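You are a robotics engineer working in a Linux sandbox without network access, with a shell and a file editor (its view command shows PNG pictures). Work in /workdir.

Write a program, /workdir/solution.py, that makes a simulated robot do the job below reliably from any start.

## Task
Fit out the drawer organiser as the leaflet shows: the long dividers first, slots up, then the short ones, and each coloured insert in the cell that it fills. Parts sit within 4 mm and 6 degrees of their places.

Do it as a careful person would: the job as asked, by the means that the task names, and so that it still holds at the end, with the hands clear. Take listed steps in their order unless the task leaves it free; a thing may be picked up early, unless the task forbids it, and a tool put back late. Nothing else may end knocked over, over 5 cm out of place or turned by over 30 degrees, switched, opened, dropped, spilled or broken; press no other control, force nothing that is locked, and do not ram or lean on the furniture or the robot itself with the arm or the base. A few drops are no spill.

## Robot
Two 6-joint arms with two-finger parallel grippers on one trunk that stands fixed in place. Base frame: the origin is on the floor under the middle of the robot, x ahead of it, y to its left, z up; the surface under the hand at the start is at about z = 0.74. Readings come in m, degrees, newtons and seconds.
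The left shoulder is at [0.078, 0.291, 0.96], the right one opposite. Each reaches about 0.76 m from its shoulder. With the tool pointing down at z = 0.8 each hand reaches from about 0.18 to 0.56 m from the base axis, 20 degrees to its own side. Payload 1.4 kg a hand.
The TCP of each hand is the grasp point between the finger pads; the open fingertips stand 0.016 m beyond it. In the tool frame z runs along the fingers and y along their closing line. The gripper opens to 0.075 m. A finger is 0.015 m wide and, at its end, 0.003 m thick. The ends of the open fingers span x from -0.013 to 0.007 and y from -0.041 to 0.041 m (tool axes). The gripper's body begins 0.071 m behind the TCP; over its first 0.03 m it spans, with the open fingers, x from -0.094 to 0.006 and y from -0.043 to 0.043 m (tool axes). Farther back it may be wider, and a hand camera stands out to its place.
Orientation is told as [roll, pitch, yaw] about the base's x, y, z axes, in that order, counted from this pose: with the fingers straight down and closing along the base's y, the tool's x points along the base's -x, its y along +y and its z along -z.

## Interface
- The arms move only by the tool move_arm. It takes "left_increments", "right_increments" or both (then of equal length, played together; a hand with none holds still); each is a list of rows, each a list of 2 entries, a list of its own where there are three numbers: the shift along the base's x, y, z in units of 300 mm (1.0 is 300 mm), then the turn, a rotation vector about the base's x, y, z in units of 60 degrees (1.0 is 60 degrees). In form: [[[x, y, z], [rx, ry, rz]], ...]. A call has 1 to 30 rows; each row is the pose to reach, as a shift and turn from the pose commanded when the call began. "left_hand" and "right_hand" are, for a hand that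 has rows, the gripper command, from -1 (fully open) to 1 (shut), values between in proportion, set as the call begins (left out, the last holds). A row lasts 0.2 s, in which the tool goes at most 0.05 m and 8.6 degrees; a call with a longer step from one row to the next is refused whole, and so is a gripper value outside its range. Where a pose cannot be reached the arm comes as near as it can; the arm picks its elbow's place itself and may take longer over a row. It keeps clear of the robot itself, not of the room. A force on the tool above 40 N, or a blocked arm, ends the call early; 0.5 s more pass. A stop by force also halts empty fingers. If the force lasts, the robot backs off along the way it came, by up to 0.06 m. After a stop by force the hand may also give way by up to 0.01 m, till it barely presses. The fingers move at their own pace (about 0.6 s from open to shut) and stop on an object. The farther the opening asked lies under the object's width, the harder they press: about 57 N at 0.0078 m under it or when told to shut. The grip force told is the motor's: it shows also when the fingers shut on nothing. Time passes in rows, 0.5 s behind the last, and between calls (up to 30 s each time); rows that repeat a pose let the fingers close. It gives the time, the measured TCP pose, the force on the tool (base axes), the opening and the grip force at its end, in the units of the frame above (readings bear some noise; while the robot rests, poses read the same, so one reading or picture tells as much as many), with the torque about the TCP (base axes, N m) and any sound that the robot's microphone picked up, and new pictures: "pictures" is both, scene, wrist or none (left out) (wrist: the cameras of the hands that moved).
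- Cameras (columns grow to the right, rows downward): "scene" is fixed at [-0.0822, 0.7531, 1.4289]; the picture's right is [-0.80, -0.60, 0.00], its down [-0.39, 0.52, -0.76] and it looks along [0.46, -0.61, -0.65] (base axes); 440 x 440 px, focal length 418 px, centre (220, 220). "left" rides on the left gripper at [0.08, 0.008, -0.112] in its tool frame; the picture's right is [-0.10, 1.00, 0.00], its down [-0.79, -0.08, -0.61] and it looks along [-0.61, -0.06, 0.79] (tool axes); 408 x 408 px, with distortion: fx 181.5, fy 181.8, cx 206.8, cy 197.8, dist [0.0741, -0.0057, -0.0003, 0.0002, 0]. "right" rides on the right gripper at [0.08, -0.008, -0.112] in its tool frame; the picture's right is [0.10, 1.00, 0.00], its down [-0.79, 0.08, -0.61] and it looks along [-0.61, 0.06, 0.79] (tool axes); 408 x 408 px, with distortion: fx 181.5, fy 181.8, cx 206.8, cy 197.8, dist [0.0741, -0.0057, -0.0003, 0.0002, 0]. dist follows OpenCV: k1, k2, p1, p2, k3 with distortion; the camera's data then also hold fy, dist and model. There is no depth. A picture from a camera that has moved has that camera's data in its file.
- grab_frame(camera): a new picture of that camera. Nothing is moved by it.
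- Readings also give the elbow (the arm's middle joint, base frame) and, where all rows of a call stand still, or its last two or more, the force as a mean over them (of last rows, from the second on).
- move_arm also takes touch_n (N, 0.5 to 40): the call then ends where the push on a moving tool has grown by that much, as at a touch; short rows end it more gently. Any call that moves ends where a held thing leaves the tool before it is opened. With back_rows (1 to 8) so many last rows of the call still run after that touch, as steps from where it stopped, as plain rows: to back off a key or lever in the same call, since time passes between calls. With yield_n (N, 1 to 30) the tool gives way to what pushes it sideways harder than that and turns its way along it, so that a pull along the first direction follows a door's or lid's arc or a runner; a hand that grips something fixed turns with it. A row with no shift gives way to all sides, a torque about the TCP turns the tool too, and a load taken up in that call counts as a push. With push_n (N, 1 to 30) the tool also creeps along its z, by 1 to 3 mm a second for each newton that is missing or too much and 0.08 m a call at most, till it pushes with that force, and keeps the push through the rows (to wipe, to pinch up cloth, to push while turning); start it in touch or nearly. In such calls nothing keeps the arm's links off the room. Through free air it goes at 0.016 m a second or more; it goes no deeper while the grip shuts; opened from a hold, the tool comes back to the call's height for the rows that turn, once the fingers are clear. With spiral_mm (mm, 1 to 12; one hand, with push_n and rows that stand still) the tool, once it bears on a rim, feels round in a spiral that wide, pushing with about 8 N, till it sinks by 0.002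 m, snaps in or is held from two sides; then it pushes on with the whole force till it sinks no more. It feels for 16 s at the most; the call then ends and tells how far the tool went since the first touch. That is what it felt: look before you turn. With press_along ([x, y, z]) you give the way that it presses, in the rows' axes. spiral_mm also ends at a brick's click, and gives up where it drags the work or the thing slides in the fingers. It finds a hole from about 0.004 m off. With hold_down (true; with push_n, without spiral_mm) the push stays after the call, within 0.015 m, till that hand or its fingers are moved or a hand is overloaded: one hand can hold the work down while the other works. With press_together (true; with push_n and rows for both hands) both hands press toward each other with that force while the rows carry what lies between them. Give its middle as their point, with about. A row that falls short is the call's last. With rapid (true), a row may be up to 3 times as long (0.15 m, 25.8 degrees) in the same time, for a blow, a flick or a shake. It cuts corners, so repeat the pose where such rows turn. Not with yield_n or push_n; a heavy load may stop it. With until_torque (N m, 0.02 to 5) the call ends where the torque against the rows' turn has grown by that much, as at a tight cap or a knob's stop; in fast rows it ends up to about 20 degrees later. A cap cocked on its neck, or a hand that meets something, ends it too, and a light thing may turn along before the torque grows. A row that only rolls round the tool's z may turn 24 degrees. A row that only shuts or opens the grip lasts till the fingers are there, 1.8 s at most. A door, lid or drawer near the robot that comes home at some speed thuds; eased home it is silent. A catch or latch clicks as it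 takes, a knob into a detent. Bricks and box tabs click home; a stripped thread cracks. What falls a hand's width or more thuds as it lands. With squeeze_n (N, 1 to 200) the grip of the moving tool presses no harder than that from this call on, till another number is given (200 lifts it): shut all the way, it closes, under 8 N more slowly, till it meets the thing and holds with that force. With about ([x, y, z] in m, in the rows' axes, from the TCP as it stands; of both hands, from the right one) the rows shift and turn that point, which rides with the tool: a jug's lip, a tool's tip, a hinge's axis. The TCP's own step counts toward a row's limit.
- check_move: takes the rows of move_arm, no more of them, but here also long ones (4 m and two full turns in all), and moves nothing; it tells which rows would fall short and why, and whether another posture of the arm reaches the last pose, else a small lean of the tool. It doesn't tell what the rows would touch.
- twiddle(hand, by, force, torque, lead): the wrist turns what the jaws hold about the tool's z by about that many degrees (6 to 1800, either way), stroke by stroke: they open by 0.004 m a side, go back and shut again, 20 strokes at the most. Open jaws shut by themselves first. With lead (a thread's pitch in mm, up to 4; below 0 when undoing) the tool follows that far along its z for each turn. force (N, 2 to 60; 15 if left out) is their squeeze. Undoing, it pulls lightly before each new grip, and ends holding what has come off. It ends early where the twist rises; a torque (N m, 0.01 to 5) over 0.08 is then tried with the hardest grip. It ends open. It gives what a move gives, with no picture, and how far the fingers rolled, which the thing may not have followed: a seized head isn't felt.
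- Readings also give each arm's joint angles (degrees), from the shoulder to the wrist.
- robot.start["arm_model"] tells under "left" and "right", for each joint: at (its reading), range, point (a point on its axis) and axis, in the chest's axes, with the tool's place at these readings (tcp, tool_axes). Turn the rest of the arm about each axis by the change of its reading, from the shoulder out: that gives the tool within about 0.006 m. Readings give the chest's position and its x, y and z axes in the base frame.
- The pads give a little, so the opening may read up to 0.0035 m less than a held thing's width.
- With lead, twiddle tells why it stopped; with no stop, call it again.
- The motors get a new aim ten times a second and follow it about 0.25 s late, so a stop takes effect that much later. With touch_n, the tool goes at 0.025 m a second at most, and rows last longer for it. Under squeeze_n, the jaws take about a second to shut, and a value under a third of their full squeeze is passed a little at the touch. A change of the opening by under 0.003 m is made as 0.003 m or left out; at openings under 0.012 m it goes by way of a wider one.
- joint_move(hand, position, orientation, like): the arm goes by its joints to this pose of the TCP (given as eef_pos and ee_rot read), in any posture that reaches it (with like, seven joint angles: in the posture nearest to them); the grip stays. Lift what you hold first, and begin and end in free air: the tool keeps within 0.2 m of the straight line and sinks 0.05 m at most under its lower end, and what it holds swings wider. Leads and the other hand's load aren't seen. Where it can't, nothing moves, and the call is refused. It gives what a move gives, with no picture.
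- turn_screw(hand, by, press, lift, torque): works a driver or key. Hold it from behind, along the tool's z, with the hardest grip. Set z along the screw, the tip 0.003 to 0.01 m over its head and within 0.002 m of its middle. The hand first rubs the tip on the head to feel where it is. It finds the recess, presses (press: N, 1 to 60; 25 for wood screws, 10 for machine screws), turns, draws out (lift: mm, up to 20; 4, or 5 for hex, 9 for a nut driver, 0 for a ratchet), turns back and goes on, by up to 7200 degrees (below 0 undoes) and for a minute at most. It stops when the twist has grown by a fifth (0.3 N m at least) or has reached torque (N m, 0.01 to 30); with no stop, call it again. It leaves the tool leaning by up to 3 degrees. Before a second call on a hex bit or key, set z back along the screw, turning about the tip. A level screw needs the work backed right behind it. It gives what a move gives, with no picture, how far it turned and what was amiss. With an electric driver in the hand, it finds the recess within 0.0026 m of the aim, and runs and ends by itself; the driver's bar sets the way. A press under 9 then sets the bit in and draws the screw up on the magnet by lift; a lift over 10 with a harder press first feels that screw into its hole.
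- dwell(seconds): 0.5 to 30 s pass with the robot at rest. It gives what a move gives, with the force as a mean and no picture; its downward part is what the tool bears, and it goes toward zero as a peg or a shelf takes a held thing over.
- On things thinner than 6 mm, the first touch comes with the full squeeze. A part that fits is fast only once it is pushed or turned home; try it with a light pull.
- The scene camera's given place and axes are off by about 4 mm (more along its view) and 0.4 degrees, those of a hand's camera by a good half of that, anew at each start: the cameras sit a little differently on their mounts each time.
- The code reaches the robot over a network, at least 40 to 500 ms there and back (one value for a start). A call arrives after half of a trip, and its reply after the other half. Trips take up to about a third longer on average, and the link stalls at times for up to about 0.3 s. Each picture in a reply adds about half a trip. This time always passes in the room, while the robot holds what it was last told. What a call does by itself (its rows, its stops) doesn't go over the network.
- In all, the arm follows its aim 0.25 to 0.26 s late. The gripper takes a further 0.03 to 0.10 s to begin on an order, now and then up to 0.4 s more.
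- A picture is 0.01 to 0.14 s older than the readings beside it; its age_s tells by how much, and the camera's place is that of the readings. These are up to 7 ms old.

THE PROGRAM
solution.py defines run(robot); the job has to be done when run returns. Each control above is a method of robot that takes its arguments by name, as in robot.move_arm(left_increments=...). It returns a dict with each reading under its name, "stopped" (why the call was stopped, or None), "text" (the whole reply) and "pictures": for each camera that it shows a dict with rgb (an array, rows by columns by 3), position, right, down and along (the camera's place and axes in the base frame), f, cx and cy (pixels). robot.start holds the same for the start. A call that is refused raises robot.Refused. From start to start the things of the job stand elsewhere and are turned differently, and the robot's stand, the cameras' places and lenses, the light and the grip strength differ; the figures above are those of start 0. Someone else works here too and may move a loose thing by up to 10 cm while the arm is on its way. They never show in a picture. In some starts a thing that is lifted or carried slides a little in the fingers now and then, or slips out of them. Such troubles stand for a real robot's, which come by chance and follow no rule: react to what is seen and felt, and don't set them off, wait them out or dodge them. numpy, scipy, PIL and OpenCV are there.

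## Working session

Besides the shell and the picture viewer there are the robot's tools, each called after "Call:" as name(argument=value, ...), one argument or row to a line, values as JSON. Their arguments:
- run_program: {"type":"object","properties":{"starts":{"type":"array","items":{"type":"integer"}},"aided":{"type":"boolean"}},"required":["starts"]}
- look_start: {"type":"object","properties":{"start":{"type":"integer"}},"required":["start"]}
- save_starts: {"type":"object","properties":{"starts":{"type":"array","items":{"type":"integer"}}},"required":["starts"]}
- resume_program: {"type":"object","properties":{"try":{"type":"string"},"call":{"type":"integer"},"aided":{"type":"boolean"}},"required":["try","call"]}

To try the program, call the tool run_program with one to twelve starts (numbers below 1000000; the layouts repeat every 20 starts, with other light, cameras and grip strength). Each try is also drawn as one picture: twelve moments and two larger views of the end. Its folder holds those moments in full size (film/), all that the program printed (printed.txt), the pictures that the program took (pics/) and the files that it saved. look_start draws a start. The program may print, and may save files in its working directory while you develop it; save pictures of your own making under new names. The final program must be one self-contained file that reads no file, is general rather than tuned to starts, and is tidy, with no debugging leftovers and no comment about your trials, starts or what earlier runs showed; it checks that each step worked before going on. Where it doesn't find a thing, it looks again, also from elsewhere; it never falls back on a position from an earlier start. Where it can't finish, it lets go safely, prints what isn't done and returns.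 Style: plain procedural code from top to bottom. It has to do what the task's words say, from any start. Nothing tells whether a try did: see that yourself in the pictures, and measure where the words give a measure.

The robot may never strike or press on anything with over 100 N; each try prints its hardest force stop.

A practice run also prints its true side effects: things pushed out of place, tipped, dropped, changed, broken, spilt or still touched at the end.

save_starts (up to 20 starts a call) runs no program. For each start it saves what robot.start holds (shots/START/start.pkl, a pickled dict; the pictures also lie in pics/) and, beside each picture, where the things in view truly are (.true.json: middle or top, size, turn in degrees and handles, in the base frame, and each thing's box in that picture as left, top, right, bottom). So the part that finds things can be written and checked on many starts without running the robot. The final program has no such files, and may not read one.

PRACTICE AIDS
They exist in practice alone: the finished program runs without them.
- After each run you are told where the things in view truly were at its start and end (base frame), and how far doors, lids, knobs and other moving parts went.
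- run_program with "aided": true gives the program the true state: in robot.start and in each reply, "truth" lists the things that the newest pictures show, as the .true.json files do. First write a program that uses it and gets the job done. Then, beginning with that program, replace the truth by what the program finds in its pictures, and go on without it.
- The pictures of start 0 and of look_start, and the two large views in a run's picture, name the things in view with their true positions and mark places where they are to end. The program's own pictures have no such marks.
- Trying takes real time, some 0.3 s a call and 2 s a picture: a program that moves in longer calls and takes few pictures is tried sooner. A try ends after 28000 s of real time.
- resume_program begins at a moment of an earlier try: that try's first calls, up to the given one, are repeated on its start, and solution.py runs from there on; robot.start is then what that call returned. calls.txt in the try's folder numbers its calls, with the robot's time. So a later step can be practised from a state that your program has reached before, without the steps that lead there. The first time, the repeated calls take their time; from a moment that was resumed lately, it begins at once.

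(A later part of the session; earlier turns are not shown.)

```bash
cd /workdir && cat src/a_base.py src/b_shapes.py src/c_state.py
```

```text
"""Fit out the drawer organiser: long dividers, short dividers, then the coloured inserts.

The hand cameras see everything. Edge models of the parts are matched to each picture, and one
Kalman filter keeps the poses of the parts, the grips and the errors of both arms up to date.
Lengths are in metres, angles in degrees, poses are 4 x 4 matrices in the base frame.
"""
from types import SimpleNamespace

import cv2
import numpy as np
from scipy.ndimage import gaussian_filter1d, maximum_filter1d
from scipy.optimize import linear_sum_assignment
from scipy.spatial.transform import Rotation

HANDS = ("left", "right")
OTHER = {"left": "right", "right": "left"}
SIDE = {"left": 1, "right": -1}
TABLE = 0.74


class Trouble(Exception):
    """A step did not work."""


# ---------------------------------------------------------------- poses

def shift(x=0.0, y=0.0, z=0.0):
    x, y, z = np.broadcast_arrays(x, y, z)
    pose = np.tile(np.eye(4), x.shape + (1, 1))
    pose[..., 0, 3], pose[..., 1, 3], pose[..., 2, 3] = x, y, z
    return pose


def turn(axis, degrees):
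    angle = np.radians(degrees)
    i, j = {"x": (1, 2), "y": (2, 0), "z": (0, 1)}[axis]
    pose = np.tile(np.eye(4), np.shape(angle) + (1, 1))
    pose[..., i, i] = pose[..., j, j] = np.cos(angle)
    pose[..., j, i] = np.sin(angle)
    pose[..., i, j] = -np.sin(angle)
    return pose


def invert(pose):
    back = np.array(pose)
    back[..., :3, :3] = np.swapaxes(pose[..., :3, :3], -1, -2)
    back[..., :3, 3:] = -back[..., :3, :3] @ pose[..., :3, 3:]
    return back


def from_twist(twist):
    """The pose for a shift and a rotation vector (radians)."""
    twist = np.asarray(twist, float)
    pose = shift(twist[..., 0], twist[..., 1], twist[..., 2])
    matrices = Rotation.from_rotvec(twist[..., 3:].reshape(-1, 3)).as_matrix()
    pose[..., :3, :3] = matrices.reshape(twist.shape[:-1] + (3, 3))
    return pose


def to_twist(pose):
    vectors = Rotation.from_matrix(pose[..., :3, :3].reshape(-1, 3, 3)).as_rotvec()
    return np.concatenate([pose[..., :3, 3], vectors.reshape(pose.shape[:-2] + (3,))], -1)


def carry(pose, points):
    return np.asarray(points) @ np.swapaxes(pose[..., :3, :3], -1, -2) + pose[..., None, :3, 3]


def heading(pose):
    return np.degrees(np.arctan2(pose[..., 1, 0], pose[..., 0, 0]))


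def lean(pose):
    return np.degrees(np.arccos(np.clip(pose[..., 2, 2], -1, 1)))


def length(vectors):
    return np.linalg.norm(vectors, axis=-1)


def spread(mm, degrees):
    """Standard deviations of a twist."""
    return np.r_[np.broadcast_to(mm, 3) / 1000, np.radians(np.broadcast_to(degrees, 3))]


# ---------------------------------------------------------------- the arms

DOWN = turn("y", 180)
LOWEST = np.array([-148, -88, 20, -88, 2, -118])
HIGHEST = np.array([173, 118, 175, 88, 178, 118])
STRAIGHT_ELBOW, BENT_WRIST = 34, 84
HOME = np.array([0, 2, 105, 62, 90, 0])
UPPER_ARM, FOREARM, FOREARM_ANGLE = 0.264, 0.25224, 13.761
LINK_MASSES = ((1, 1.47), (2, 0.98), (3, 0.47), (4, 0.4), (5, 0.7))
DEAD_BAND = np.array([0.13, 0.65, 0.42, 0.45, 0.35, 0.24])
BACKLASH = np.array([0.16, 0.03, 0.03, 0.04, 0.07, 0.06])
LEADS = np.outer((-1, 1), DEAD_BAND + BACKLASH)
STILL = 0.08

# What is unknown about an arm: zero of each joint, shift and tilt of its foot, seat of its camera,
# sag of four joints for each N m, and what is left over in each joint at the present posture.
ZERO, FOOT, SEAT, SAG, REST = slice(0, 6), slice(6, 11), slice(11, 17), slice(17, 21), slice(21, 27)
ARM_GUESS = np.r_[0, 0.4, 0.2, np.zeros(7), -1.05, np.zeros(6), 0.04, 0.01, 0.38, 0.8, np.zeros(6)]
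ARM_SPREAD = np.r_[0.6, 0.6, 0.6, 2.8, 1.8, 2.8, [0.0015] * 3, 0.25, 0.45,
                   spread([1.7, 1.7, 3.5], 0.2), 0.03, 0.06, 0.15, 0.2, [0.07] * 6]
MID_REACH = np.array([0, 30, 80, 68, 90, 0])


def shoulder(hand):
    return np.array([0.06, 0.3 * SIDE[hand], 0.96])


def links(hand, q):
    """The frames at the six joints and at the TCP."""
    side = SIDE[hand]
    frames = [shift(*shoulder(hand)) @ turn("z", -side * q[..., 0])]
    frames.append(frames[-1] @ shift(0.02) @ turn("y", q[..., 1]))
    frames.append(frames[-1] @ shift(z=UPPER_ARM) @ turn("y", q[..., 2] - 90))
    frames.append(frames[-1] @ shift(0.245, 0, 0.06) @ turn("y", q[..., 3] - 90))
    frames.append(frames[-1] @ shift(z=-0.074) @ turn("x", side * (q[..., 4] - 90)))
    frames.append(frames[-1] @ turn("z", side * q[..., 5]))
    frames.append(frames[-1] @ shift(-0.044, 0, -0.1663) @ DOWN)
    return frames


def tool_pose(hand, q):
    return links(hand, q)[-1]


def joints_for(hand, pose):
    """Joint angles for tool poses; NaN where they are too far away."""
    side = SIDE[hand]
    wrist = pose[..., :3, 3] - 0.044 * pose[..., :3, 0] - 0.1663 * pose[..., :3, 2] - shoulder(hand)
    bearing = np.degrees(np.arctan2(wrist[..., 1], wrist[..., 0]))
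    local = turn("z", -bearing) @ pose
    pitch = np.arctan2(-local[..., 0, 2], -local[..., 2, 2])
    out = length(wrist[..., :2]) - 0.02 + 0.074 * np.sin(pitch)
    up = wrist[..., 2] + 0.074 * np.cos(pitch)
    span = np.hypot(out, up)
    with np.errstate(invalid="ignore"):
        inner = np.arccos((UPPER_ARM ** 2 + span ** 2 - FOREARM ** 2) / (2 * UPPER_ARM * span))
        elbow = np.arccos((UPPER_ARM ** 2 + FOREARM ** 2 - span ** 2) / (2 * UPPER_ARM * FOREARM))
    q2 = 90 - np.degrees(np.arctan2(up, out) + inner)
    q3 = 180 + FOREARM_ANGLE - np.degrees(elbow)
    left_over = turn("y", -np.degrees(pitch)) @ local @ DOWN
    q5 = np.degrees(np.arctan2(-left_over[..., 1, 2], left_over[..., 2, 2]))
    q6 = np.degrees(np.arctan2(-left_over[..., 0, 1], left_over[..., 0, 0]))
    return np.stack([-side * bearing, q2, q3, np.degrees(pitch) - q2 - q3 + 180, 90 + side * q5, side * q6], -1)


def room_in_joints(q):
    """How many degrees the joint nearest to its end has left."""
    return np.nan_to_num(np.minimum(q - LOWEST, HIGHEST - q).min(-1), nan=-90.0)


def gravity_torques(hand, q):
    """The weight's torque on the second to fifth joint."""
    frames = links(hand, q)
    at = [frame[..., :3, 3] for frame in frames]
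    centres = {j: (at[j] + at[j + 1]) / 2 for j in (1, 2, 3)}
    centres[4], centres[5] = at[4], at[5] - 0.07 * frames[5][..., :3, 2]
    torques = []
    for j in range(1, 5):
        axis = frames[j][..., :3, 1] if j < 4 else SIDE[hand] * frames[j][..., :3, 0]
        moment = sum(mass * (centres[k] - at[j]) for k, mass in LINK_MASSES if k >= j)
        torques.append((np.cross(moment, [0, 0, -9.81]) * axis).sum(-1))
    return np.stack(torques, -1)


def joint_errors(hand, q, errors):
    total = errors[..., ZERO] + errors[..., REST] + 0 * q
    total[..., 1:5] += errors[..., SAG] * gravity_torques(hand, q)
    return total


def ease(hand, q, errors):
    """Like the room in the joints, by the read and the true angles, and short of a straight elbow or a much bent wrist."""
    both = np.array([q, q + joint_errors(hand, q, errors)])
    return np.fmin(room_in_joints(both), np.minimum(both[..., 2] - STRAIGHT_ELBOW, BENT_WRIST - both[..., 3])).min(0)


def foot_error(hand, errors):
    foot = np.moveaxis(errors[..., FOOT], -1, 0)
    at = shift(*shoulder(hand))
    return at @ shift(*foot[:3]) @ turn("x", foot[3]) @ turn("y", foot[4]) @ invert(at)


def true_pose(hand, q, errors):
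    """Where the tool truly is when the motors stand at q."""
    return foot_error(hand, errors) @ tool_pose(hand, q + joint_errors(hand, q, errors))


def arm_prior(hand):
    """The mean and the covariance of an arm's errors; at mid-reach they turn the tool, but hardly shift it."""
    ties = np.eye(len(ARM_GUESS))
    shifts = (true_pose(hand, MID_REACH, 1e-5 * ties) - tool_pose(hand, MID_REACH))[:, :3, 3].T / 1e-5
    shifts[:, REST] = shifts[:, FOOT][:, :3] = 0
    ties[FOOT][:3] -= shifts
    return ties @ ARM_GUESS, ties @ np.diag(ARM_SPREAD ** 2) @ ties.T


def motors_for(hand, pose, errors):
    """Where the motors have to stand for the tool to be truly at this pose."""
    q = joints_for(hand, invert(foot_error(hand, errors)) @ pose)
    return q - joint_errors(hand, q, errors)


def reading_pose(reply, hand):
    pose = shift(*reply[hand + "_eef_pos"])
    pose[:3, :3] = Rotation.from_euler("xyz", reply[hand + "_ee_rot"], degrees=True).as_matrix()
    return pose @ DOWN


def joints_of(reply, hand):
    """The pose is read more finely than the joints; near a straight elbow the joints' own readings are better."""
    told, q = np.delete(reply[hand + "_joint angles"], 2), joints_for(hand, reading_pose(reply, hand))
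    return q if np.abs(q - told).max() < 0.25 else told


def picture_pose(picture):
    pose = shift(*picture["position"])
    u, _, v = np.linalg.svd(np.array([picture["right"], picture["down"], picture["along"]]).T)
    pose[:3, :3] = u @ v
    return pose


# ---------------------------------------------------------------- the parts (sizes in mm)

CASE = dict(outer=(165, 120), inner=(155, 110), top=58, floor=8, feet=1.7, groove=3.35, mouth=5.3, lead=5, depth=4)
SHORT_PLACES = (-100, -29, 56)
LONG_PLACES = (-56, 19)
DIVIDER = dict(long=158, short=113, height=25, thickness=3, slot=3.35, mouth=5.3, lead=5, bottom=0, corner=2)
RACK = dict(half=(165, 120), top=9, clip_in=28, clip_length=10, clip_gap=4, clip_width=6, clip_top=25)
RACK_ROWS = (("long", 96), ("long", 48), ("short", 0), ("short", -48), ("short", -96))
INSERT = dict(height=34, wall=2.6, round=4, foot=3)
INSERTS = {"red": ((24.5, 42.5), (-129, 66)), "blue": ((31, 24), (-64.5, -84.5)),
           "yellow": ((38, 33), (13.5, -18.5)), "green": ((46.5, 24), (107, -84.5))}
CORNERS = np.array([(-1, -1), (1, -1), (1, 1), (-1, 1)])


def make_shape(edges, boxes, hull, colour):
    """Weighted points along the edges, the boxes that hide them, and fewer boxes to keep clear of.

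    A rounded edge is given by the axis of its rounding and by the bulge from there to its crest.
    """
    bulges = np.array([edge[3] if len(edge) > 3 else (0, 0, 0) for edge in edges]) / 1000
    ends = np.array([edge[:2] for edge in edges], float) / 1000
    along = ends[:, 1] - ends[:, 0]
    counts = np.maximum(1, np.round(length(along) / 0.004)).astype(int)
    index = np.repeat(np.arange(len(edges)), counts)
    part = np.concatenate([(np.arange(n) + 0.5) / n for n in counts])
    boxes, hull = (np.sort(np.array(pairs, float), 1) / 1000 for pairs in (boxes, hull))
    bounds = np.array([boxes[:, 0].min(0), boxes[:, 1].max(0)])
    ticks = [np.linspace(low + 0.003, high - 0.003, 1 + round((high - low) / 0.025)) for low, high in bounds.T]
    return SimpleNamespace(points=ends[index, 0] + part[:, None] * along[index], edge=index, colour=colour,
                           tangents=(along / length(along)[:, None])[index], boxes=boxes, hull=hull, bounds=bounds,
                           weights=np.array([edge[2] for edge in edges])[index], bulges=bulges[index],
                           skin=np.stack(np.meshgrid(*ticks), -1).reshape(-1, 3))


def outline(half, z, weight, trim=0):
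    """The four sides of a level rectangle."""
    edges = []
    for a, b in zip(CORNERS, np.roll(CORNERS, -1, 0)):
        cut = trim * (b - a) / 2
        edges.append(((*(a * half + cut), z), (*(b * half - cut), z), weight))
    return edges


def uprights(half, low, high, weight):
    return [((*corner, low), (*corner, high), weight) for corner in CORNERS * half]


def case_shape():
    c = SimpleNamespace(**CASE)
    edges = (outline(c.outer, c.top, 1) + outline(c.outer, c.feet, 0.5) + uprights(c.outer, c.feet, c.top, 1)
             + uprights(c.inner, c.floor, c.top, 0.3))
    boxes = [((-c.outer[0], -c.outer[1], c.feet), (*c.outer, c.floor))]
    hull = list(boxes)
    for axis, grooves in ((0, SHORT_PLACES), (1, LONG_PLACES)):
        face, back, neck = c.inner[1 - axis], c.outer[1 - axis], c.top - c.lead
        for side in (-1, 1):
            def at(along, across, z):
                return (along, side * across, z) if axis == 0 else (side * across, along, z)
            boxes.append((at(-c.outer[axis], face + c.depth, c.feet), at(c.outer[axis], back, c.top)))
            hull.append((at(-c.outer[axis], face, c.feet), at(c.outer[axis], back, c.top)))
            stops = (-c.inner[axis], *grooves, c.inner[axis])
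            for a, b in zip(stops, stops[1:]):
                narrow = (a + c.groove * (a in grooves), b - c.groove * (b in grooves))
                wide = (a + c.mouth * (a in grooves), b - c.mouth * (b in grooves))
                boxes.append((at(narrow[0], face, c.feet), at(narrow[1], back, neck)))
                boxes.append((at(wide[0], face, c.feet), at(wide[1], back, c.top)))
                edges.append((at(wide[0], face, c.top), at(wide[1], face, c.top), 0.7))
                edges.append((at(narrow[0], face, c.floor), at(narrow[1], face, c.floor), 0.2))
            for middle in grooves:
                for lip in (-1, 1):
                    flank, mouth = middle + lip * c.groove, middle + lip * c.mouth
                    edges.append((at(flank, face, c.floor), at(flank, face, neck), 0.8))
                    edges.append((at(flank, face + c.depth, c.floor), at(flank, face + c.depth, neck), 0.3))
                    edges.append((at(mouth, face, c.top), at(mouth, face + c.depth, c.top), 0.3))
    return make_shape(edges, boxes, hull, "wood")


def divider_shape(kind):
    d = SimpleNamespace(**DIVIDER)
    half, top = DIVIDER[kind], d.height
    slots, up = (SHORT_PLACES, 1) if kind == "long" else (LONG_PLACES, -1)
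    path = [(half - d.corner, top), (half, top - d.corner), (half, d.corner - top), (half - d.corner, -top)]
    path += [(-x, z) for x, z in path[::-1]]
    for middle in slots:
        flank = [(d.mouth, top), (d.slot, top - d.lead), (d.slot, d.bottom)]
        path += [(middle - x, z) for x, z in flank] + [(middle + x, z) for x, z in flank[::-1]]
    edges = []
    for (xa, za), (xb, zb) in zip(path, path[1:] + path[:1]):
        weight = 1 if np.hypot(xb - xa, zb - za) > 10 else 0.3
        edges += [((xa, y, up * za), (xb, y, up * zb), weight) for y in (-d.thickness, d.thickness)]
        edges.append(((xa, -d.thickness, up * za), (xa, d.thickness, up * za), 0.3))
    boxes = [((-half, -d.thickness, up * (d.corner - top)), (half, d.thickness, up * d.bottom)),
             ((d.corner - half, -d.thickness, -up * top), (half - d.corner, d.thickness, up * d.bottom))]
    stops = (-half, *slots, half)
    for a, b in zip(stops, stops[1:]):
        for in_slot, at_end, z in ((d.slot, 0, top - d.lead), (d.mouth, d.corner, top)):
            boxes.append(((a + (in_slot if a in slots else at_end), -d.thickness, 0),
                          (b - (in_slot if b in slots else at_end), d.thickness, up * z)))
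    return make_shape(edges, boxes, [((-half, -d.thickness, -top), (half, d.thickness, top))], "wood")


def rack_shape():
    r = SimpleNamespace(**RACK)
    edges = outline(r.half, r.top, 1) + outline(r.half, 0, 0.5) + uprights(r.half, 0, r.top, 0.5)
    boxes = [((-r.half[0], -r.half[1], 0), (*r.half, r.top))]
    for kind, y in RACK_ROWS:
        for end, side in CORNERS:
            x = end * (DIVIDER[kind] - r.clip_in)
            boxes.append(((x - r.clip_length, y + side * r.clip_gap, r.top),
                          (x + r.clip_length, y + side * (r.clip_gap + r.clip_width), r.clip_top)))
    return make_shape(edges, boxes, boxes[:1] + [(np.add(low, (0, 0, 4)), np.add(high, (0, 0, 4))) for low, high in boxes[1:]], "wood")


def insert_shape(colour):
    i = SimpleNamespace(**INSERT)
    outer = np.array(INSERTS[colour][0])
    inner, square, waist = outer - i.wall, outer - 0.3 * i.round, i.foot - i.height
    edges = outline(outer, i.height, 1, i.round) + outline(inner, i.height, 1, i.round - 1)
    edges += [(*edge, i.foot * np.array([*way, -1]) / np.sqrt(2))
              for edge, way in zip(outline(outer - i.foot, waist, 1, 1), ((0, -1), (1, 0), (0, 1), (-1, 0)))]
    edges += [(*edge, i.round * np.array([*way, 0]) / np.sqrt(2))
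              for edge, way in zip(uprights(outer - i.round, waist, i.height, 0.7), CORNERS)]
    boxes = [((*(0.6 * i.foot - outer), -i.height), (*(outer - 0.6 * i.foot), waist))]
    for side in (-1, 1):
        boxes.append(((side * inner[0], -square[1], waist), (side * square[0], square[1], i.height)))
        boxes.append(((-square[0], side * inner[1], waist), (square[0], side * square[1], i.height)))
    return make_shape(edges, boxes, boxes, colour)


def corners(part):
    """The four lower corners of a part, then the four upper ones."""
    return np.array([(*corner, z) for z in part.shape.bounds[:, 2] for corner in CORNERS * part.shape.bounds[1, :2]])


def seat_pose(kind, place=None):
    """The pose of a part in the case."""
    if kind == "long":
        return shift(0, place / 1000, (CASE["floor"] + DIVIDER["height"]) / 1000)
    if kind == "short":
        return shift(place / 1000, 0, (CASE["floor"] + DIVIDER["height"]) / 1000) @ turn("z", 90)
    return shift(*np.array([*INSERTS[kind][1], CASE["floor"] + INSERT["height"]]) / 1000)


# ---------------------------------------------------------------- what is known

TABLE_TOP = ((0.1, -1.0, 0.5), (1.2, 1.0, TABLE))
SLAB = ((-0.2, -0.46, 0.79), (0.164, 0.46, 0.91))
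LEAFLET = ((0, -0.26, 0), (0.2, 0.26, 0.33))
MAST = ((-0.07, -0.04, 0.8), (0.02, 0.04, 1.6))
TRUNK = [(np.eye(4), np.array([box])) for box in (SLAB, MAST)]


def new_world(robot):
    size = len(HANDS) * len(ARM_GUESS)
    w = SimpleNamespace(robot=robot, things=[], arms={}, tables={}, dragged=np.zeros(3), area=None, troubles=0,
                        mean=np.zeros(size), cov=np.zeros((size, size)), random=np.random.default_rng(0),
                        furniture=[(np.eye(4), np.array([TABLE_TOP]))] + TRUNK)
    for i, hand in enumerate(HANDS):
        pose = reading_pose(robot.start, hand)
        q = joints_for(hand, pose)
        w.arms[hand] = SimpleNamespace(
            q=q, slack=np.zeros(6), aim=q.copy(), leads=LEADS.copy(), visited=[], shunned=np.zeros((0, 6)),
            opening=robot.start[hand + "_opening"], lens=robot.start["pictures"][hand],
            mount=invert(pose) @ picture_pose(robot.start["pictures"][hand]),
            slot=slice(i * len(ARM_GUESS), (i + 1) * len(ARM_GUESS)))
    forget_arms(w)
    w.case, w.rack = add_thing(w, "case", case_shape()), add_thing(w, "rack", rack_shape())
    w.dividers = [add_thing(w, kind, divider_shape(kind)) for kind, _ in RACK_ROWS]
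    w.inserts = [add_thing(w, colour, insert_shape(colour)) for colour in INSERTS]
    w.kinds = {kind: [part for part in w.things if part.name == kind] for kind in ("long", "short", *INSERTS)}
    w.seats = [SimpleNamespace(kind=kind, stage=kind, tries=0, goals=[seat_pose(kind, place)])
               for kind, places in (("long", LONG_PLACES), ("short", SHORT_PLACES)) for place in places]
    w.seats += [SimpleNamespace(kind=colour, stage="inserts", tries=0, goals=seat_pose(colour) @ turn("z", [0, 180]))
                for colour in INSERTS]
    for divider, (_, y) in zip(w.dividers, RACK_ROWS):
        pose = shift(0, y / 1000, (RACK["top"] + DIVIDER["height"]) / 1000)
        put(w, divider, pose, doubt_about(spread([1, 0.5, 0.1], [1, 0.05, 0.2])), w.rack)
    return w


def add_thing(w, name, shape):
    """A thing's pose counts from its parent: the base (None), a hand or another thing."""
    thing = SimpleNamespace(name=name, shape=shape, pose=None, parent=None, last=None, origin=None, votes=0,
                            slot=slice(len(w.mean), len(w.mean) + 6))
    w.mean = np.r_[w.mean, np.zeros(6)]
    w.cov = np.pad(w.cov, (0, 6))
    w.things.append(thing)
    return thing


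def doubt_about(deviations, frame=np.eye(4)):
    """The covariance of a thing's twist, for deviations along and about the axes of a frame on it."""
    slopes = to_twist(frame @ from_twist(1e-5 * np.eye(6)) @ invert(frame)).T / 1e-5
    return slopes @ np.diag(deviations ** 2) @ slopes.T


def put(w, thing, pose, doubt, parent=None):
    """Forget what was known of a thing's pose."""
    thing.pose, thing.parent = pose, parent
    w.mean[thing.slot] = 0
    w.cov[thing.slot] = w.cov[:, thing.slot] = 0
    w.cov[thing.slot, thing.slot] = doubt


def forget(w, thing):
    """The thing is lost; it will be sought around its last place."""
    if is_found(thing):
        thing.last = pose_of(w, thing)
    put(w, thing, None, 0)


def forget_arms(w):
    for hand, arm in w.arms.items():
        w.cov[arm.slot] = w.cov[:, arm.slot] = 0
        w.mean[arm.slot], w.cov[arm.slot, arm.slot] = arm_prior(hand)


def loosen(w, thing, doubt):
    w.cov[thing.slot, thing.slot] += doubt


def pose_of(w, what, state=None):
    """The best guess for a thing or for a hand's tool, or the poses for a stack of states."""
    state = w.mean if state is None else state
    if what is None:
        return np.eye(4)
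    if isinstance(what, str):
        arm = w.arms[what]
        return true_pose(what, arm.q + arm.slack, state[..., arm.slot])
    return pose_of(w, what.parent, state) @ what.pose @ from_twist(state[..., what.slot])


def camera_pose(w, hand, state=None):
    state = w.mean if state is None else state
    arm = w.arms[hand]
    return pose_of(w, hand, state) @ arm.mount @ from_twist(state[..., arm.slot][..., SEAT])


def is_held(thing):
    return isinstance(thing.parent, str)


def is_found(thing):
    return thing.pose is not None and (thing.parent is None or is_held(thing) or is_found(thing.parent))


def within(w, thing, frame):
    return invert(pose_of(w, frame)) @ pose_of(w, thing)


def hand_down(w, thing, parent, doubt):
    """The thing stays where it is, but from now on it goes with another parent."""
    put(w, thing, within(w, thing, parent), doubt, parent)


def children(w, parent):
    return [thing for thing in w.things if thing.parent is parent or is_held(thing) and thing.parent == parent]


def note_joints(w, hand, q):
    """The arm has moved: the part of its error that no model explains is drawn anew."""
    arm = w.arms[hand]
    keep = 0.45 * np.exp(-np.abs(q - arm.q).max() / 30)
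    arm.q, arm.slack = q, -BACKLASH * np.tanh((arm.aim - q) / 0.15)
    rest = np.arange(len(w.mean))[arm.slot][REST]
    w.mean[rest] *= keep
    w.cov[rest] *= keep
    w.cov[:, rest] *= keep
    w.cov[rest, rest] += (1 - keep ** 2) * ARM_SPREAD[REST] ** 2


def sight(w, hand, thing):
    """The thing's pose from a camera, and how that pose turns on each number of the state."""
    states = w.mean + np.vstack([np.zeros(len(w.mean)), 1e-5 * np.eye(len(w.mean))])
    poses = invert(camera_pose(w, hand, states)) @ pose_of(w, thing, states)
    return poses[0], to_twist(invert(poses[0]) @ poses[1:]).T / 1e-5


def learn(w, view, thing, match):
    """One iterated Kalman update with a thing's pose as a camera saw it."""
    before = w.mean.copy()
    for _ in range(3):
        pose, slopes = sight(w, view.hand, thing)
        step = to_twist(invert(pose) @ match.pose) + slopes @ (w.mean - before)
        gain = w.cov @ slopes.T @ np.linalg.inv(np.eye(6) + match.information @ slopes @ w.cov @ slopes.T)
        w.mean = before + gain @ (match.information @ step + match.pull)
    w.cov -= gain @ match.information @ slopes @ w.cov
    w.cov = (w.cov + w.cov.T) / 2
    view.camera = camera_pose(w, view.hand)
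```

```bash
cd /workdir && cat src/e_body.py src/f_motion.py; cat dev_slide.py dev_drop.py
```

```text
# ---------------------------------------------------------------- keeping clear

# Balls (x, y, z, radius in mm) that cover a finger, the rest of the hand, and the links behind it.
FINGER_BALLS = np.array([(-8, 2, 11, 5), (2, 2, 11, 5), (-12, 3, -2, 7), (0, 3, -2, 7), (-22, 6, -20, 10), (-4, 6, -20, 10),
                         (-33, 9, -38, 12), (-7, 9, -38, 12), (-47, 13, -56, 15), (-9, 13, -56, 15),
                         (-82, 11, -76, 15)]) / 1000
HAND_BALLS = np.array([(x, y, -88, 22) for x in (-76, -44, -12) for y in (-28, 28)]
                      + [(-44, 0, -120, 38), (-44, 0, -165, 45), (10, 0, -130, 14), (35, 0, -128, 12), (58, 0, -126, 12),
                         (86, 0, -122, 27)]) / 1000
LINK_BALLS = {1: np.array([(0, 0, z, 52) for z in (0, 90, 175)]) / 1000,
              2: np.array([(0, 0, 0, 55), (45, 0, 50, 52), (105, 0, 60, 42), (160, 0, 60, 40), (205, 0, 60, 40),
                           (245, 0, 60, 48)]) / 1000,
              3: np.array([(35, 0, -30, 38), (55, 0, -74, 42)]) / 1000}
HAND_RADII = np.r_[FINGER_BALLS[:, 3], FINGER_BALLS[:, 3], HAND_BALLS[:, 3]]
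HAND = slice(0, len(HAND_RADII))
UPPER = slice(HAND.stop, HAND.stop + len(LINK_BALLS[1]))
LINKS = slice(HAND.stop + 1, None)
BERTH = np.r_[np.zeros(HAND.stop - 1), 0.005, [0.014] * sum(len(balls) for balls in LINK_BALLS.values())]
READY = 0.026


def hand_balls(tools, openings):
    """Centres and radii for a hand at these tool poses."""
    finger = FINGER_BALLS[:, :3] + np.multiply.outer(openings, [0, 0.5, 0])[..., None, :]
    body = np.broadcast_to(HAND_BALLS[:, :3], finger.shape[:-2] + (len(HAND_BALLS), 3))
    return carry(tools, np.concatenate([finger, finger * [1, -1, 1], body], -2)), HAND_RADII


def arm_balls(w, hand, q, openings, truly=True):
    """Centres and radii for an arm whose motors stand at q, truly or as the robot reckons."""
    errors = w.mean[w.arms[hand].slot] * truly
    frames = [foot_error(hand, errors) @ frame for frame in links(hand, q + joint_errors(hand, q, errors))]
    sets = [hand_balls(frames[6], openings)] + [(carry(frames[k], balls[:, :3]), balls[:, 3]) for k, balls in LINK_BALLS.items()]
    return np.concatenate([centres for centres, _ in sets], -2), np.concatenate([radii for _, radii in sets])


def standing_balls(w, hand):
    return arm_balls(w, hand, w.arms[hand].q, w.arms[hand].opening)


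def some(balls, which):
    return balls[0][..., which, :], balls[1][which]


def ball_gap(first, second):
    """The narrowest gap between two sets of balls."""
    (a, a_radii), (b, b_radii) = first, second
    squares = (a * a).sum(-1)[..., :, None] + (b * b).sum(-1)[..., None, :] - 2 * a @ np.swapaxes(b, -1, -2)
    return (np.sqrt(np.maximum(squares, 0)) - a_radii[:, None] - b_radii).min((-1, -2))


def arms_gap(w, hand, q, opening, other_q, other_opening):
    """The gap between the two arms, truly or as the robot reckons; it gives links and cameras a wide berth."""
    true, reckoned = ([arm_balls(w, hand, q, opening, truly), arm_balls(w, OTHER[hand], other_q, other_opening, truly)]
                      for truly in (True, False))
    return np.minimum(ball_gap(*true), ball_gap(*[(centres, radii + BERTH) for centres, radii in reckoned]))


def box_gap(balls, solids):
    """The narrowest gap between balls and solids, each a pose with boxes; no more than 0.05 m is told."""
    centres, radii = balls[0], np.broadcast_to(balls[1], balls[0].shape[:-1])
    gaps = np.full(radii.shape, 0.05)
    for pose, boxes in solids:
        local = (centres - pose[:3, 3]) @ pose[:3, :3]
        near = (np.maximum(boxes[:, 0].min(0) - local, local - boxes[:, 1].max(0)).max(-1) < radii + gaps)
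        beyond = np.maximum(boxes[:, 0] - local[near][:, None], local[near][:, None] - boxes[:, 1])
        distance = length(np.maximum(beyond, 0)) + np.minimum(beyond.max(-1), 0)
        gaps[near] = np.minimum(gaps[near], distance.min(-1) - radii[near])
    return gaps.min(-1)


def arm_gap(balls, solids):
    """How near an arm comes to these solids or to itself."""
    return np.min([box_gap(some(balls, HAND), solids), box_gap(some(balls, LINKS), solids),
                   ball_gap(some(balls, HAND), some(balls, UPPER))], 0)


def things_about(w, but=()):
    """Every thing that has been found, as a solid."""
    return [(pose_of(w, thing), thing.shape.hull) for thing in w.things
            if is_found(thing) and not any(thing is other for other in but)]


def surroundings(w, but=()):
    return w.furniture + things_about(w, but)


def part_balls(part, poses):
    return carry(poses, part.shape.skin), np.full(len(part.shape.skin), 0.003)


def clearance(w, hand, q):
    """How near an arm, with what it holds, comes to anything when its motors stand at q."""
    arm, other, load = w.arms[hand], w.arms[OTHER[hand]], children(w, hand)
    own, solids, other_arm = arm_balls(w, hand, q, arm.opening), surroundings(w, but=load), standing_balls(w, OTHER[hand])
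    gaps = [arm_gap(own, solids), arms_gap(w, hand, q, arm.opening, other.q, other.opening),
            arm_gap(arm_balls(w, hand, q, arm.opening, truly=False), TRUNK)]
    for part in load:
        balls = part_balls(part, true_pose(hand, q, w.mean[arm.slot]) @ within(w, part, hand))
        gaps += [box_gap(balls, solids), ball_gap(balls, other_arm), ball_gap(balls, some(own, UPPER))]
    return np.min(gaps, 0)


def find_path(w, hand, goal, margin=0.025):
    """Joint angles to pass on a clear way to the goal, or None."""
    start = w.arms[hand].q
    at_ends = np.minimum(clearance(w, hand, np.array([start, goal])) - 0.002, margin)

    def is_clear(a, b):
        steps = np.linspace(a, b, 2 + int(np.abs(b - a).max() / 2.5))
        from_ends = np.abs(steps[:, None] - [start, goal]).max(-1)
        needed = np.minimum(margin, (at_ends + 0.0006 * np.maximum(from_ends - 4, 0)).min(1))
        return (clearance(w, hand, steps) >= needed).all()

    if is_clear(start, goal):
        return [goal]
    vias = np.vstack([start + w.random.uniform(0, 1, (300, 1)) * (goal - start) + w.random.normal(0, scale, (300, 6))
                      for scale in (8, 16, 32)] + [HOME + w.random.normal(0, 15, (100, 6))])
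    vias = vias[ease(hand, vias, w.mean[w.arms[hand].slot]) > 2]
    vias = vias[clearance(w, hand, vias) > margin]
    vias = vias[np.argsort(length(vias - start) + length(vias - goal))]
    from_start, to_goal = [], []
    for via in np.vstack([vias[:30], vias[30::6]]):
        if is_clear(start, via):
            from_start.append(via)
            if is_clear(via, goal):
                return [via, goal]
        elif is_clear(via, goal):
            to_goal.append(via)
    pairs = sorted(((a, b) for a in from_start[:12] for b in to_goal[:12]), key=lambda pair: length(pair[0] - pair[1]))
    return next(([a, b, goal] for a, b in pairs if is_clear(a, b)), None)


# ---------------------------------------------------------------- moving

TIPS = np.array([(0, 0, 0.016), (0.02, 0, 0), (-0.02, 0, 0)])


def note(w, reply, mover):
    """Take in a reply's readings; the noise on those of an arm that stood still is left out."""
    for hand in HANDS:
        arm, pose = w.arms[hand], reading_pose(reply, hand)
        arm.opening = reply[hand + "_opening"]
        change = to_twist(invert(tool_pose(hand, arm.q)) @ pose)
        if hand == mover or length(change[:3]) > 0.002 or length(change[3:]) > np.radians(0.5):
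            note_joints(w, hand, joints_of(reply, hand))


def strides(hand, aims):
    """How many full rows each step along these joint angles is worth."""
    poses = tool_pose(hand, aims)
    steps = to_twist(invert(poses[:-1]) @ poses[1:])
    return 1e-9 + np.maximum.reduce([length(steps[:, :3]) / 0.04, np.degrees(length(steps[:, 3:])) / 7,
                                     np.abs(np.diff(aims, axis=0)).max(1) / 8])


def in_rows(hand, aims, pace):
    """Cut a path of joint angles into rows that begin and end gently."""
    fine = np.vstack([np.linspace(a, b, 40) for a, b in zip(aims, aims[1:])])
    gone = np.r_[0, np.cumsum(strides(hand, fine))] / pace
    count = int(np.ceil(gone[-1] + min(1.5, 2 * gone[-1])))
    speeds = np.minimum(1, 0.4 * np.minimum(np.arange(count) + 1.5, count - np.arange(count)))
    marks = gone[-1] * np.cumsum(speeds) / speeds.sum()
    return np.stack([np.interp(marks, gone, joint) for joint in fine.T], -1)


def is_tight(w, hand, aims):
    """Whether the robot may find these joint angles too near their ends, its trunk or the other arm."""
    opening, other = w.arms[hand].opening, w.arms[OTHER[hand]]
    return (room_in_joints(aims).min() < 3 or arm_gap(arm_balls(w, hand, aims, opening, truly=False), TRUNK).min() < 0.02
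            or arms_gap(w, hand, aims, opening, other.aim, other.opening).min() < 0.03)


def play(w, hand, aims, **options):
    """Command these joint angles row by row; returns why the robot cut the move short, if it did."""
    arm = w.arms[hand]
    aims = np.vstack([arm.aim, np.clip(aims, LOWEST + 0.7, HIGHEST - 0.7)])
    counts = np.ceil(strides(hand, aims) / 1.15).astype(int)
    aims = np.vstack([np.linspace(a, b, count + 1)[1:] for a, b, count in zip(aims, aims[1:], counts)])
    for first in range(0, len(aims), 22):
        before, poses = tool_pose(hand, arm.aim), tool_pose(hand, aims[first:first + 22])
        shifts = (poses[:, :3, 3] - before[:3, 3]) / 0.3
        turns = np.degrees(to_twist(poses @ invert(before))[:, 3:]) / 60
        rows = {hand + "_increments": np.stack([shifts, turns], 1).tolist()}
        if is_tight(w, hand, aims[first:first + 22]) and "fall short" in w.robot.check_move(**rows)["text"]:
            return "out of reach"
        reply = w.robot.move_arm(**rows, **options)
        stop = reply["stopped"] or ("out of reach" if "out of reach" in reply["text"] else None)
        arm.aim = joints_of(reply, hand) if stop else aims[first:first + 22][-1]
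        note(w, reply, hand)
        if stop:
            return stop
    return None


def follow(w, hand, path, pace=1.0):
    """Take the joints along a path; each joint's command leads it by as much as friction holds it back."""
    arm = w.arms[hand]
    at = arm.q + arm.slack
    rows = in_rows(hand, [at, *path], pace)
    away = np.abs(rows - at) > STILL
    way = np.sign(rows - at)[away.argmax(0), range(6)] * away.any(0)
    idle, aims = np.clip(arm.aim - at, *arm.leads), []
    for row in [at] * 2 * (pace < 1) + list(rows):
        way = np.where(np.abs(row - at) > STILL, np.sign(row - at), way)
        at = np.where(np.sign(row - at) == way, row, at)
        aims.append(at + np.select([way < 0, way > 0], arm.leads, idle))
    stop = play(w, hand, np.array(aims))
    if stop:
        if "left the tool" not in stop:
            shun(w, hand, path[-1])
        raise Trouble(f"the {hand} arm was stopped: {stop}")


def shun(w, hand, q):
    """From now on, plans keep away from this posture."""
    w.arms[hand].shunned = np.vstack([w.arms[hand].shunned, q])
    w.tables.clear()


def motors(w, hand, pose):
    return motors_for(hand, pose, w.mean[w.arms[hand].slot])


def parking(w, hand, keep_off):
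    """The home posture, swung outward as far as it takes to stay well off these postures of the other arm."""
    postures = HOME - np.outer((0, 20, 40), np.eye(6)[0])
    gaps = [arms_gap(w, hand, posture, READY, keep_off, READY).min() for posture in postures]
    return postures[np.argmax(np.minimum(gaps, 0.08))]


def make_room(w, hand, keep_off):
    """An empty hand gets out of the way of these postures of the other arm."""
    path = None if children(w, hand) else find_path(w, hand, parking(w, hand, keep_off))
    if path:
        follow(w, hand, path)


def travel(w, hand, goal):
    """Go to these joint angles by a clear way; the other arm makes room if it has to."""
    if room_in_joints(goal) < 0:
        raise Trouble(f"the {hand} arm cannot reach")
    crowded = arms_gap(w, hand, goal, READY, w.arms[OTHER[hand]].q, READY) < 0.04
    path = find_path(w, hand, goal)
    if crowded or path is None or clearance(w, hand, goal) < 0:
        make_room(w, OTHER[hand], np.array([w.arms[hand].q, goal]))
        path = find_path(w, hand, goal)
    if path is None:
        raise Trouble(f"no clear way for the {hand} arm")
    follow(w, hand, path)


def go_home(w, hand):
    if not children(w, hand):
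        travel(w, hand, parking(w, hand, w.arms[OTHER[hand]].q))


def glide(w, hand, *poses, pace=0.5):
    """Take the tool straight to one pose after the other."""
    path = np.vstack([motors(w, hand, a @ from_twist(np.linspace(0, 1, 7)[1:, None] * to_twist(invert(a) @ b)))
                      for a, b in zip([pose_of(w, hand), *poses], poses)])
    if room_in_joints(path).min() < -2:
        raise Trouble(f"the {hand} arm cannot reach")
    if arms_gap(w, hand, path, READY, w.arms[OTHER[hand]].q, READY).min() < 0.01:
        make_room(w, OTHER[hand], path)
    follow(w, hand, path, pace)


def nudge(w, hand, pose, pace=0.1):
    """Glide through free air, and learn from the miss how far each joint's command has to lead."""
    arm, goal = w.arms[hand], motors(w, hand, pose)
    step = goal - arm.q - arm.slack
    glide(w, hand, pose, pace=pace)
    arm.leads += 0.5 * (goal - arm.q - arm.slack) * [step < -STILL, step > STILL]
    arm.leads = np.sort(np.clip(arm.leads, LEADS - 1, LEADS + 1), 0)


def settle(w, hand, pose, tolerance, tries):
    """Nudge the tool till its fingertips are where this pose puts them."""
    for _ in range(tries):
        if tip_miss(pose_of(w, hand), pose) < tolerance:
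            break
        nudge(w, hand, pose, pace=0.25)


def tip_miss(pose, goal):
    return length(carry(pose, TIPS) - carry(goal, TIPS)).max()


def set_jaws(w, hand, opening, squeeze=200):
    """Open the jaws this wide, or shut them with 0."""
    arm = w.arms[hand]
    before = arm.opening
    play(w, hand, np.array([arm.aim] * 2), squeeze_n=squeeze, **{hand + "_hand": max(-1.0, 1 - 2 * opening / 0.075)})
    if 0 < opening < min(before, arm.opening) - 0.005:
        set_jaws(w, hand, before)
        raise Trouble(f"something is between the {hand} fingers")


def relax(w, hand):
    """The arm stays where it is, but no longer pushes."""
    arm = w.arms[hand]
    play(w, hand, np.array([arm.q + arm.slack] * 2))


def lift(w, hand, rise, pace=0.5):
    """Raise the tool; an arm that is stretched too far for that draws it in as well."""
    pose = pose_of(w, hand)
    ways = shift(*np.outer((shoulder(hand) - pose[:3, 3])[:2], [0, 0.02, 0.05, 0.1]), rise) @ pose
    glide(w, hand, ways[np.argmax(room_in_joints(motors(w, hand, ways)) > 0)], pace=pace)


def reset_aim(w, hand):
    """Moves count from the last command, which a stop leaves in doubt: a move by the joints sets it anew."""
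    arm = w.arms[hand]
    pose = tool_pose(hand, arm.q)
    try:
        reply = w.robot.joint_move(hand=hand, position=pose[:3, 3].tolist(), like=np.insert(arm.q, 2, 0).tolist(),
                                   orientation=Rotation.from_matrix((pose @ DOWN)[:3, :3]).as_euler("xyz", degrees=True).tolist())
    except w.robot.Refused:
        return
    arm.aim, arm.leads = arm.q, LEADS.copy()
    note(w, reply, hand)


# dividers only; first picks are slid by 20-27 mm (the model is not told), one divider is dropped on its way
_nw2=new_world
def new_world(robot):
    w=_nw2(robot);DEV.rng=np.random.default_rng(int(robot.start['pictures']['left']['rgb'].sum()))
    w.seats=w.seats[:5];DEV.picks=0;DEV.drop=DEV.rng.integers(0,5);return w
_pick=pick
def pick(w,hand,part,grip):
    if part.origin is not None: return _pick(w,hand,part,grip)
    DEV.picks+=1
    if DEV.picks-1==DEV.drop:
        _pick(w,hand,part,grip);f=DEV.rng.choice([.3,.6,.8,1.])
        d=(pose_of(w,w.case)-pose_of(w,part))[:3,3]*[1,1,0]*f
        try: glide(w,hand,shift(*d)@pose_of(w,hand))
        except Trouble: pass
        say('PRINT','DROP',nm(part),f);arm=w.arms[hand]
        for c in(-.2,1): play(w,hand,np.array([arm.aim]*3),**{hand+'_hand':c})
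        return check_hold(w,part)
    s=DEV.rng.uniform(.02,.027);say('PRINT','SLIDE',nm(part),'%.0f'%(s*1e3));shallow=shift(z=s)@grip
    take(w,hand,part,shallow);part.origin=pose_of(w,part)
    above=shift(z=-s)@LIFT@pose_of(w,hand)
    now_held(w,hand,part,shallow);put(w,part,part.pose@shift(z=s),w.cov[part.slot,part.slot].copy(),hand)
    glide(w,hand,above);check_hold(w,part);study(w,snap(w,hand),part,suspect=True)
MOST_STEPS=22
# deliberate drops: one insert and one divider, each dropped once at a random moment of its first carry
_nw2=new_world
def new_world(robot):
    w=_nw2(robot);DEV.rng=np.random.default_rng(int(robot.start['pictures']['left']['rgb'].sum()))
    w.seats=[w.seats[DEV.rng.integers(0,2)],w.seats[5+DEV.rng.integers(0,4)]]
    if DEV.rng.random()<.5: w.seats[0]=SimpleNamespace(kind='short',stage='short',tries=0,goals=[seat_pose('short',-29)])
    DEV.dropped=set();return w
_pick=pick
def pick(w,hand,part,grip):
    _pick(w,hand,part,grip);k=part.name in INSERTS
    if k in DEV.dropped: return
    DEV.dropped.add(k);f=DEV.rng.choice([0,0,.3,.6,1.])
    if f:
        d=(pose_of(w,w.case)-pose_of(w,part))[:3,3]*[1,1,0]*f
        try: glide(w,hand,shift(*d)@pose_of(w,hand))
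        except Trouble: pass
    say('PRINT','DROP',nm(part),f);arm=w.arms[hand]
    for c in(-.2,1): play(w,hand,np.array([arm.aim]*3),**{hand+'_hand':c})
    check_hold(w,part)
def plan_pull0(w,seats): return np.zeros(3)
MOST_STEPS=16
```

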